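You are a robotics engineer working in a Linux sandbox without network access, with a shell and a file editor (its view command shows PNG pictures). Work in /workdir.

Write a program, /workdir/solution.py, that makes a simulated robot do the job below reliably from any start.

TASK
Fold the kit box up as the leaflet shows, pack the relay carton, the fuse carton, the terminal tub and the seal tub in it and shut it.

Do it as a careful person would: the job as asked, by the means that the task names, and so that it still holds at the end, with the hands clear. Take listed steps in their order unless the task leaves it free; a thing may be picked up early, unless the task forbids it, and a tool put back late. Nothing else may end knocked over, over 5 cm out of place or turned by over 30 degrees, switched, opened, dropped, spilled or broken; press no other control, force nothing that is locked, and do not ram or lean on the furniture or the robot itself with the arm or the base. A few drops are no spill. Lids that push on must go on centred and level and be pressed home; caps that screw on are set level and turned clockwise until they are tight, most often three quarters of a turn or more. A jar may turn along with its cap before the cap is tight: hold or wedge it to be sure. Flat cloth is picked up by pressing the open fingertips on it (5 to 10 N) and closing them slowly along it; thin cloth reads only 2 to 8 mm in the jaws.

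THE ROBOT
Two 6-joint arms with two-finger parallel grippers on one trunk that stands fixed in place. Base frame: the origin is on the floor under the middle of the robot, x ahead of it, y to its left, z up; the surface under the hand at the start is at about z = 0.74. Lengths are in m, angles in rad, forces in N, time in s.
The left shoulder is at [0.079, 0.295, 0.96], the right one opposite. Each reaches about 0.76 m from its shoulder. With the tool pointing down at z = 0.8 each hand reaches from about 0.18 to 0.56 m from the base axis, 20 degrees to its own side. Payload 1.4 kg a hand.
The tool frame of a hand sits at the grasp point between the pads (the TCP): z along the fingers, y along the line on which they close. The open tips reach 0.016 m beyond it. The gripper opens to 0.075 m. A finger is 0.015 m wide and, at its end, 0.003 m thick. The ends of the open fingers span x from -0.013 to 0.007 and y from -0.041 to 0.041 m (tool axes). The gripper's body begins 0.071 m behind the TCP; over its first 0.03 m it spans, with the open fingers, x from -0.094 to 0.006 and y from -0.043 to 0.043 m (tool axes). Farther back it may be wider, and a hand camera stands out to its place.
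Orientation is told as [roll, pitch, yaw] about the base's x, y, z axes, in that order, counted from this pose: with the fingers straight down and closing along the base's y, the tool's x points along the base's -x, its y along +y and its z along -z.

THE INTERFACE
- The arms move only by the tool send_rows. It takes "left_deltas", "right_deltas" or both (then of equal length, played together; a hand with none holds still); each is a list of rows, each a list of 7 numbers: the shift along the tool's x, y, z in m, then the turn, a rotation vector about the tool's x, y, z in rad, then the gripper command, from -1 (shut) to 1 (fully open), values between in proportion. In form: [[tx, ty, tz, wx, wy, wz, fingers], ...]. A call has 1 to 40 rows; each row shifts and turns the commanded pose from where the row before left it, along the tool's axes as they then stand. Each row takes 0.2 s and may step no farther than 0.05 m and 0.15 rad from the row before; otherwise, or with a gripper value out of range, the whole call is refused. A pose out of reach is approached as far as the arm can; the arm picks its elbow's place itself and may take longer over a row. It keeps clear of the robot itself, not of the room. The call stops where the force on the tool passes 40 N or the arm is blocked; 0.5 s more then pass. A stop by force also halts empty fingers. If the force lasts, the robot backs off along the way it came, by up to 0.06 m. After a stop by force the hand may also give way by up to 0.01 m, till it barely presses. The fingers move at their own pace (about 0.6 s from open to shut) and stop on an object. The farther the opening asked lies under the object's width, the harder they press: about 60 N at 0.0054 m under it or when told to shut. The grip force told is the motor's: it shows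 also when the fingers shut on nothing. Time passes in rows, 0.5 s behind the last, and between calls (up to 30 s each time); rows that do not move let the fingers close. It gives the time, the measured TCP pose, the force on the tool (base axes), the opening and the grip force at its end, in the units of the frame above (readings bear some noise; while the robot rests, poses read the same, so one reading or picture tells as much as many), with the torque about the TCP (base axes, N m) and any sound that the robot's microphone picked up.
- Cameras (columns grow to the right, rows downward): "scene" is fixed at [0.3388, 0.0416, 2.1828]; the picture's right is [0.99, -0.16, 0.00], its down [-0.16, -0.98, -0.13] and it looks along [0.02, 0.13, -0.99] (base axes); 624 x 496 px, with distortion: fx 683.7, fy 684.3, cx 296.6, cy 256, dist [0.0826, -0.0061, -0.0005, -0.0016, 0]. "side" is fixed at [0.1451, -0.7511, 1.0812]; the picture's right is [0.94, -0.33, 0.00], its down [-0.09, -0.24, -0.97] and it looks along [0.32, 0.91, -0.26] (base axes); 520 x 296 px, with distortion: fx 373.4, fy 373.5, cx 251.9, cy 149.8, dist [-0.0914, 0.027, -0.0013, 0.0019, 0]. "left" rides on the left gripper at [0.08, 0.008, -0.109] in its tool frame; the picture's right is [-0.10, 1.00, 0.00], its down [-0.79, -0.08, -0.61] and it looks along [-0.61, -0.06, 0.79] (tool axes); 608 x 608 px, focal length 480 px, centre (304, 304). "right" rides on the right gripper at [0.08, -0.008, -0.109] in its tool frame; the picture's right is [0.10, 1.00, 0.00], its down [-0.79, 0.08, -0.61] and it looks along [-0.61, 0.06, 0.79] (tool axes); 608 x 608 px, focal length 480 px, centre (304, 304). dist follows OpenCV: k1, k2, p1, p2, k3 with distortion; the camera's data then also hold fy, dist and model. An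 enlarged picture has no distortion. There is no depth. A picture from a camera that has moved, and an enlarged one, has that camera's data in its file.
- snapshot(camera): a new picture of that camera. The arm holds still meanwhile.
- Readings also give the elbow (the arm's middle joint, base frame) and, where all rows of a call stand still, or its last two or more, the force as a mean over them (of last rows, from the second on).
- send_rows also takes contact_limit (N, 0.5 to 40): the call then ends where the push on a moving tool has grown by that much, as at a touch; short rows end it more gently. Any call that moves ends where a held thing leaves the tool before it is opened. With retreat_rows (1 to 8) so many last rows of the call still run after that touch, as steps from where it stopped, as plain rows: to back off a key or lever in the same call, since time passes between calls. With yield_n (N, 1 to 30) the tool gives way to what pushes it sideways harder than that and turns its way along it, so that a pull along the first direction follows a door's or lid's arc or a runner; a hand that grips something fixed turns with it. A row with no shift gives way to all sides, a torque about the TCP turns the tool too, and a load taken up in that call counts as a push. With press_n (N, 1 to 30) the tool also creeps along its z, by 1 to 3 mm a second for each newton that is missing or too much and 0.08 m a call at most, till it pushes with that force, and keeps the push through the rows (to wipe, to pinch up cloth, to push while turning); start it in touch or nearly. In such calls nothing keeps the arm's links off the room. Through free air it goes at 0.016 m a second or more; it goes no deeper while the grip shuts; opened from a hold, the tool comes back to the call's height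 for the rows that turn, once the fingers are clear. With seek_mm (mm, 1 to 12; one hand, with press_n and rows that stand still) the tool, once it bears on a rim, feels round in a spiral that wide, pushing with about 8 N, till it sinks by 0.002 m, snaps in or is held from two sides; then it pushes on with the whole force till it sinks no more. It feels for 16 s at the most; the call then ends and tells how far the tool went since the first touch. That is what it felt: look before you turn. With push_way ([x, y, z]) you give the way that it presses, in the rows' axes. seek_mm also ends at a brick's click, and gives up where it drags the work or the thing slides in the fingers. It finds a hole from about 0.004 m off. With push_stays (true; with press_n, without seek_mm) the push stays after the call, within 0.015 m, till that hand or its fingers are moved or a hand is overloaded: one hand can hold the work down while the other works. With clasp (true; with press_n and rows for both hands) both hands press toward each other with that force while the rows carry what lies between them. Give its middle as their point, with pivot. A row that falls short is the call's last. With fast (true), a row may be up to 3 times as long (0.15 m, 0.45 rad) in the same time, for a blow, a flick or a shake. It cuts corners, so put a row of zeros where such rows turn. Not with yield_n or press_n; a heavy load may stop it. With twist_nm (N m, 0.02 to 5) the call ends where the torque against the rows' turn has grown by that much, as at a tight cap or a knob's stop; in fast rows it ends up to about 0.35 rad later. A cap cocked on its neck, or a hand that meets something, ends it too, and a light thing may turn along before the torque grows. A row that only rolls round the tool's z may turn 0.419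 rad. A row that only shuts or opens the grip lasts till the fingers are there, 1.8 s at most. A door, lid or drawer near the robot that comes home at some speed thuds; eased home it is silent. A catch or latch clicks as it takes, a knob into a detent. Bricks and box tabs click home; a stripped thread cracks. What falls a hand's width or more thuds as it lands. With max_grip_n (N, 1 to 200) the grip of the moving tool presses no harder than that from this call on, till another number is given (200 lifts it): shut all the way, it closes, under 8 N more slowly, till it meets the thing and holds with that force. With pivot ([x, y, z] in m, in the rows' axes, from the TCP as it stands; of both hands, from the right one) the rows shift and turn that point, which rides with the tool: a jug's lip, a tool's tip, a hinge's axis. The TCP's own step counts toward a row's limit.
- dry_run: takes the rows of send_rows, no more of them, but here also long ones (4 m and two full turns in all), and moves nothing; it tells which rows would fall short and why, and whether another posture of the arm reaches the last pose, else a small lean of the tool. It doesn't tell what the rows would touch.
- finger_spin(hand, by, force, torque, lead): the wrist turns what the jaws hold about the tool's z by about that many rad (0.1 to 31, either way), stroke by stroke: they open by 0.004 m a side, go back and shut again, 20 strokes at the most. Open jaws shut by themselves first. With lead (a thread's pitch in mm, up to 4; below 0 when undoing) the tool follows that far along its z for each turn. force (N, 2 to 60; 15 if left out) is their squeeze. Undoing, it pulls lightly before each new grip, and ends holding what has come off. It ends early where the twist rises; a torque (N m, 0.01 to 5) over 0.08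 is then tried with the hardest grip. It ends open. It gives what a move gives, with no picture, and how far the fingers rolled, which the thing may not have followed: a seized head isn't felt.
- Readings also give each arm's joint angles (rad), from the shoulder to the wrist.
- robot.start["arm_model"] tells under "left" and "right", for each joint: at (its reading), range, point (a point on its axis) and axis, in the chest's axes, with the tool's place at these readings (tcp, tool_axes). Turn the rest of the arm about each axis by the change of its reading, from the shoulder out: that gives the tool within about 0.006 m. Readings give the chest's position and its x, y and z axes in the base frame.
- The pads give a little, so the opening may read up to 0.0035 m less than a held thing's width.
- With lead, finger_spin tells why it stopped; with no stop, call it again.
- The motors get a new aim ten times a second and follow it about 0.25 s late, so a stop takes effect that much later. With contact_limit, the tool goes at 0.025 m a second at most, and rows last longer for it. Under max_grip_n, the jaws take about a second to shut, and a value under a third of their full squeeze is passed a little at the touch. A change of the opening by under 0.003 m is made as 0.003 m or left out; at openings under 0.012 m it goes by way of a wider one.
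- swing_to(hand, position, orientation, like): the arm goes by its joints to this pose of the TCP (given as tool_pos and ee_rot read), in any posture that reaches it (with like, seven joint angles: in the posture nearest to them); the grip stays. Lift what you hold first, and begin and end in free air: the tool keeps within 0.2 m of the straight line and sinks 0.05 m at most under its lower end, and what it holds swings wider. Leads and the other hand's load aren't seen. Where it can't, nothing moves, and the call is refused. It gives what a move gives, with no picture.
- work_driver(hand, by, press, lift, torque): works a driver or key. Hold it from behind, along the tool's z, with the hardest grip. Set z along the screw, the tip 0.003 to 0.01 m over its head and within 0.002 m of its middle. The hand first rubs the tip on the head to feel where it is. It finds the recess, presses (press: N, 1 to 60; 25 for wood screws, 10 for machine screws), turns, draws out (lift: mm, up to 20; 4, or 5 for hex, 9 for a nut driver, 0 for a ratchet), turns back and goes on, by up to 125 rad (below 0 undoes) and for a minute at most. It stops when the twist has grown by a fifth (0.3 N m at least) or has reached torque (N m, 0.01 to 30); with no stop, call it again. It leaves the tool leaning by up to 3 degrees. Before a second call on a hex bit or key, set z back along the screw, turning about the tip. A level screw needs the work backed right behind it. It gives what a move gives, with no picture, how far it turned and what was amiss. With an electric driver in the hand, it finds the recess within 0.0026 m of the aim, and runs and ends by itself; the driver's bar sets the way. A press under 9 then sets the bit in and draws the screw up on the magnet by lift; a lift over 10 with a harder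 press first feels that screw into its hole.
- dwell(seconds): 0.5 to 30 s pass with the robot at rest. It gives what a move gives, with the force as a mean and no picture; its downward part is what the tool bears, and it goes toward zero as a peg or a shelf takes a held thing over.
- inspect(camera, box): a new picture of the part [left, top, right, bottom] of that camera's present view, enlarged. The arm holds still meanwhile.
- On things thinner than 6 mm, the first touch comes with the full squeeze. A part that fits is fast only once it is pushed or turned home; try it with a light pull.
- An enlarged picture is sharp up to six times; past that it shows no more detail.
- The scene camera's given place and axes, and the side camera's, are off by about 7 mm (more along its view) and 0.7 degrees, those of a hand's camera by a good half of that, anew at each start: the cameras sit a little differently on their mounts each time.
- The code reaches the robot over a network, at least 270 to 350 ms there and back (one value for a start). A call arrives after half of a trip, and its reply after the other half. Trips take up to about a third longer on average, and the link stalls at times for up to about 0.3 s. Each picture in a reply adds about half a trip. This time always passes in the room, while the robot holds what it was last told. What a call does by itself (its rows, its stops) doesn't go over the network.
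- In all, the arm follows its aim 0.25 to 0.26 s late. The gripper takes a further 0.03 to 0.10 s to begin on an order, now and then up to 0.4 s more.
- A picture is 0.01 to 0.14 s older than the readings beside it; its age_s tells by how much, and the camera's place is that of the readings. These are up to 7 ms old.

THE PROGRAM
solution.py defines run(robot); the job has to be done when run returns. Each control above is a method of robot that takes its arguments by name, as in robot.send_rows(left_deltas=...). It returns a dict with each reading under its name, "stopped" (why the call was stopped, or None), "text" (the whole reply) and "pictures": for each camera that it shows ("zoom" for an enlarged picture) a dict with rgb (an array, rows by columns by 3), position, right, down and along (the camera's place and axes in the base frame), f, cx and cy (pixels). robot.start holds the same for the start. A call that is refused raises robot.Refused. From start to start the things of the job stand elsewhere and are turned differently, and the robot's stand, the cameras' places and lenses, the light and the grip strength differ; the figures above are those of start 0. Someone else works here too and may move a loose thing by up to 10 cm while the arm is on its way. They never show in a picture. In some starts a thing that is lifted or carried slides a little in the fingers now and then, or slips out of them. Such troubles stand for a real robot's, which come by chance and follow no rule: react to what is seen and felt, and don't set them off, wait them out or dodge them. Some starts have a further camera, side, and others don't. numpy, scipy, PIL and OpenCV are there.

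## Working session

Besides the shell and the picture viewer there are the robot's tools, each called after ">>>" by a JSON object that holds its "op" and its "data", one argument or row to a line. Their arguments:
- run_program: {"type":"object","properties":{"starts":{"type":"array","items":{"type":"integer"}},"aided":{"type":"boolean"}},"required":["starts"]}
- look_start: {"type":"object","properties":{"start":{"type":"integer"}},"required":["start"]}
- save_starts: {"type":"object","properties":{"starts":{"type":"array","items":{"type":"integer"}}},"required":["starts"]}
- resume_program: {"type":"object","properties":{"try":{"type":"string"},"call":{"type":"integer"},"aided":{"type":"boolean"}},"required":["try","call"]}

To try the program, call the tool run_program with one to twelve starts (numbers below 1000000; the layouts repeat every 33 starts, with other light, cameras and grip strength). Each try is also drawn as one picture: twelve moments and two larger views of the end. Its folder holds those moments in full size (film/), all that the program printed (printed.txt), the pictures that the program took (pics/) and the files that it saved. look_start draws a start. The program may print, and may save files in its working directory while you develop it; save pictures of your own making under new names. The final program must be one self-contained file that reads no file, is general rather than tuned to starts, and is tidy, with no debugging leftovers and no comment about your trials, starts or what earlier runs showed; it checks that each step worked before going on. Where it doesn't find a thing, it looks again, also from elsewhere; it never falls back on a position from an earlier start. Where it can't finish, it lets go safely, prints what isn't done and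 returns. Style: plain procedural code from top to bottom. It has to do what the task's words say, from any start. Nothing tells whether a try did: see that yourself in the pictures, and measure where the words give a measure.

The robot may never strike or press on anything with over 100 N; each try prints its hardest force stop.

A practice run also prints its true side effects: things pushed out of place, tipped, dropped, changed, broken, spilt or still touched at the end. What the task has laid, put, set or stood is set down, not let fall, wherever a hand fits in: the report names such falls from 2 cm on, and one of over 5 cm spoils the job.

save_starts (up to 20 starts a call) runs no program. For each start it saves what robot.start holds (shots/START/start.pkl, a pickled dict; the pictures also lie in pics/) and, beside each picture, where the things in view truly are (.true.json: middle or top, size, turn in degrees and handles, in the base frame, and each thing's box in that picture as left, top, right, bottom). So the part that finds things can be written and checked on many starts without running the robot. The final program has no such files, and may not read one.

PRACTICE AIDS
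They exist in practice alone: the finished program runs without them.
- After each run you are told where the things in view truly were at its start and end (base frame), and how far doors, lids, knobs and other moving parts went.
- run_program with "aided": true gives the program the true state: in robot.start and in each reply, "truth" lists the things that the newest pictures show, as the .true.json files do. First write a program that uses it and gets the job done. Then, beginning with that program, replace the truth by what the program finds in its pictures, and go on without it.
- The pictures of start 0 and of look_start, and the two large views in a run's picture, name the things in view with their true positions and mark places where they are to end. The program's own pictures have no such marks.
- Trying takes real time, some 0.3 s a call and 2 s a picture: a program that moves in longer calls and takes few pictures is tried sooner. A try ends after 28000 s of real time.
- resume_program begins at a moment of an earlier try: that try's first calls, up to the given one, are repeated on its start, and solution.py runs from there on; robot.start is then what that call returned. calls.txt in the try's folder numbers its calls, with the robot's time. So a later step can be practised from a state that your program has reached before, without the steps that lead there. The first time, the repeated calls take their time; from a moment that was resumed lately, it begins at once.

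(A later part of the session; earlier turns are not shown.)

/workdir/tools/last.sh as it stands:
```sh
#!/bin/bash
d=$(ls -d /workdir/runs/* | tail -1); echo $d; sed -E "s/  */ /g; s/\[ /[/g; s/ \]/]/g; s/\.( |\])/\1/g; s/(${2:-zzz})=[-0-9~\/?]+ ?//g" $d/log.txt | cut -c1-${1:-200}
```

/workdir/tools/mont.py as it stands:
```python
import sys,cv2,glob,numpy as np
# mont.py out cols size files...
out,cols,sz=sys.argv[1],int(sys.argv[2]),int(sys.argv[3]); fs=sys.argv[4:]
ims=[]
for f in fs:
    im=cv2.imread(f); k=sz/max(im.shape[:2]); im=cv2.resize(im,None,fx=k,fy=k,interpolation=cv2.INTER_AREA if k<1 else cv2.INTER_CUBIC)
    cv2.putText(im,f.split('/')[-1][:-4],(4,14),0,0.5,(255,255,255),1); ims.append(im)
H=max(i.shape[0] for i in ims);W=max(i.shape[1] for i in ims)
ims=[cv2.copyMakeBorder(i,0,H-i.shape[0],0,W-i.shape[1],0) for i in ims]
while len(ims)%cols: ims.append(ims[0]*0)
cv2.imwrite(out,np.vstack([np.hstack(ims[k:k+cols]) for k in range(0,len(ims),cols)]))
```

```bash
cd /workdir; tools/last.sh 220 'rside|lside|rfe|lfe|front|top|inner|rbe|lbe' | tail -18; d=$(ls -d runs/* | tail -1); python3 tools/mont.py view/a.jpg 4 360 $d/side*.jpg
```

```text
/workdir/runs/052_start24
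[200] guide_wings L[-125.2 130.4 95.1] e[-0.2 -7.2 -16.4] F[-1 10 -1] w26 R[125.7 136.6 109.8] e[0.7 -0.9 -1.7] F[-2 -6 0] w24 | back=41 lid=20 rwing=64 lwing=63 flap=79 (396 5 741 y-89 t0)
[201] guide_wings L[-96.1 136.4 104.8] e[-2.1 -1.2 -6.7] F[-1 6 -1] w26 R[96.3 136.5 104.9] e[2.3 -1.1 -6.7] F[2 6 0] w24 | back=42 lid=20 rwing=64 lwing=63 flap=79 (396 5 741 y-90 t0)
[202] guide_wings L[-80.9 125.1 107.2] e[3.1 -7.1 -7.4] F[-1 1 -2] w26 R[79.9 130.2 111.9] e[-4.1 -2 -2.7] F[1 6 -1] w24 | back=47 lid=21 rwing=64 lwing=63 flap=79 (376 0 742 y-89 t0)
[203] guide_wings L[-62.7 124.5 115.5] e[11.3 -4.8 -0.6] F[-1 6 -1] w26 R[63.6 123.9 114.5] e[-10.4 -5.4 -1.6] F[1 6 -1] w24 | back=49 lid=22 rwing=64 lwing=63 flap=79 (371 6 742 y-88 t0)
[206] guide_wings L[-61.9 102.5 124.4] e[12.1 -5.8 1.2] F[-1 6 -1] w26 R[63.9 103 123.3] e[-10.1 -5.3 0] F[1 7 -1] w24 | back=52 lid=22 rwing=64 lwing=63 flap=79 (355 6 742 y-87 t0)
[207] guide_wings L[-63.5 81.1 129.7] e[10.5 -5.1 2.8] F[-2 5 0] w26 R[64.8 81.8 127.4] e[-9.2 -4.4 0.5] F[1 4 -1] w24 | back=56 lid=24 rwing=64 lwing=63 flap=79 (346 7 741 y-88 t0)
[208] guide_wings L[-63.5 50.8 127.8] e[10.5 -6 2.4] F[-1 4 0] w26 R[64.7 51.1 128.2] e[-9.3 -5.7 2.7] F[1 4 0] w24 | back=65 lid=29 rwing=64 lwing=63 flap=79 (345 8 741 y-87 t0)
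[211] guide_wings L[-63.4 20.2 119.8] e[10.6 -7.8 3.4] F[1 4 0] w26 R[65.9 21.4 119.2] e[-8.1 -6.5 2.9] F[0 4 -1] w24 | back=77 lid=31 rwing=64 lwing=63 flap=79 (343 10 742 y-86 t0)
[212] guide_wings L[-63.2 -4.6 104] e[10.8 -9.1 3.5] F[0 4 -1] w26 R[64.9 -0.8 104] e[-9.1 -5.3 3.5] F[1 2 -1] w24 | back=88 lid=34 rwing=64 lwing=63 flap=79 (342 13 741 y-86 t0)
[213] guide_wings L[-63.5 -13.9 90.7] e[10.5 -5.2 6.1] F[-2 1 2] w26 R[63.2 -9.5 92.6] e[-10.8 -0.8 8.1] F[2 2 3] w24 | back=91 lid=44 rwing=64 lwing=63 flap=79 (342 13 741 y-86 t0)
[216] guide_wings L[-62.2 -8.9 89.4] e[11.8 5.8 17.2] F[-3 1 5] w26 R[61.7 -5.6 92.7] e[-12.3 9.1 20.5] F[3 2 5] w24 | back=91 lid=46 rwing=60 lwing=61 flap=79 (342 13 741 y-86 t0)
[216] CHECKPOINT guided call 216 clock 600.4 real 43
[217] guide_wings L[-113.7 -10.4 79] e[1.3 3 4.2] F[2 2 -3] w26 R[116.6 -12.8 73.9] e[1.6 0.6 -0.9] F[-1 1 -2] w24 | back=91 lid=44 rwing=58 lwing=60 flap=79 (343 22 759 y-81 t12)
[218] wait | back=91 lid=44 rwing=58 lwing=60 flap=79 (343 22 759 y-81 t12) t606 real 51
[221] peek | back=91 lid=44 rwing=58 lwing=60 flap=79 (343 22 759 y-81 t12)
[221] CHECKPOINT ajar call 221 clock 606.1 real 55
```

View /workdir/view/a.jpg

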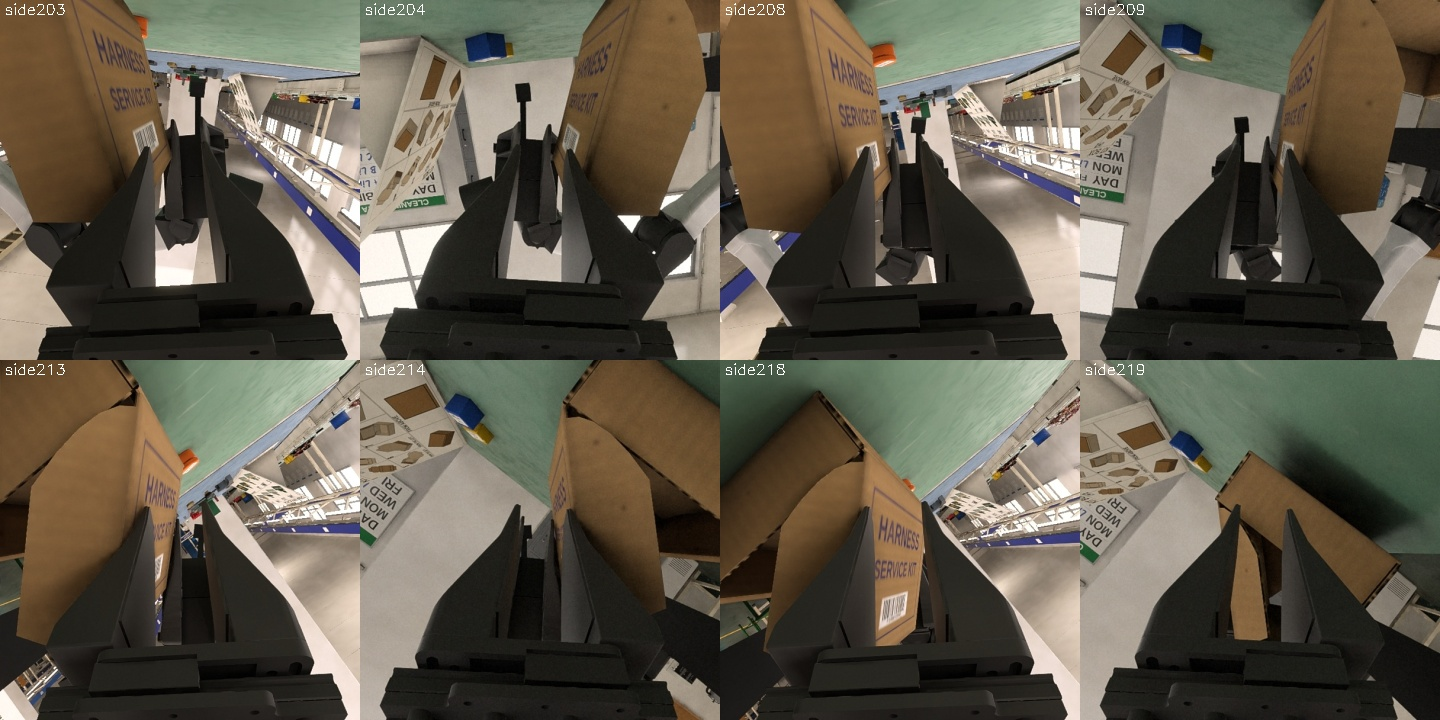

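```bash
cd /workdir; ls; ls dev tools; wc -l dev/*.py
```

```text
dev
pics
runs
shots
solution.py
start0
tools
view
dev:
__pycache__
box.py
clash.py
core.py
dbg.py
exp.py
fake.py
kin.py
steps.py

tools:
col.py
flapsearch.py
fric.py
fric2.py
geo.py
hid.py
holder.py
holdsearch.py
kfit.py
kinfit.py
last.sh
meet.py
mont.py
plans.py
pnp.py
probes.py
prof.py
rect.py
reh.py
sheet.py
tips.py
wingsearch.py
   83 dev/box.py
   29 dev/clash.py
  722 dev/core.py
   83 dev/dbg.py
   23 dev/exp.py
   64 dev/fake.py
   48 dev/kin.py
  339 dev/steps.py
 1391 total
```

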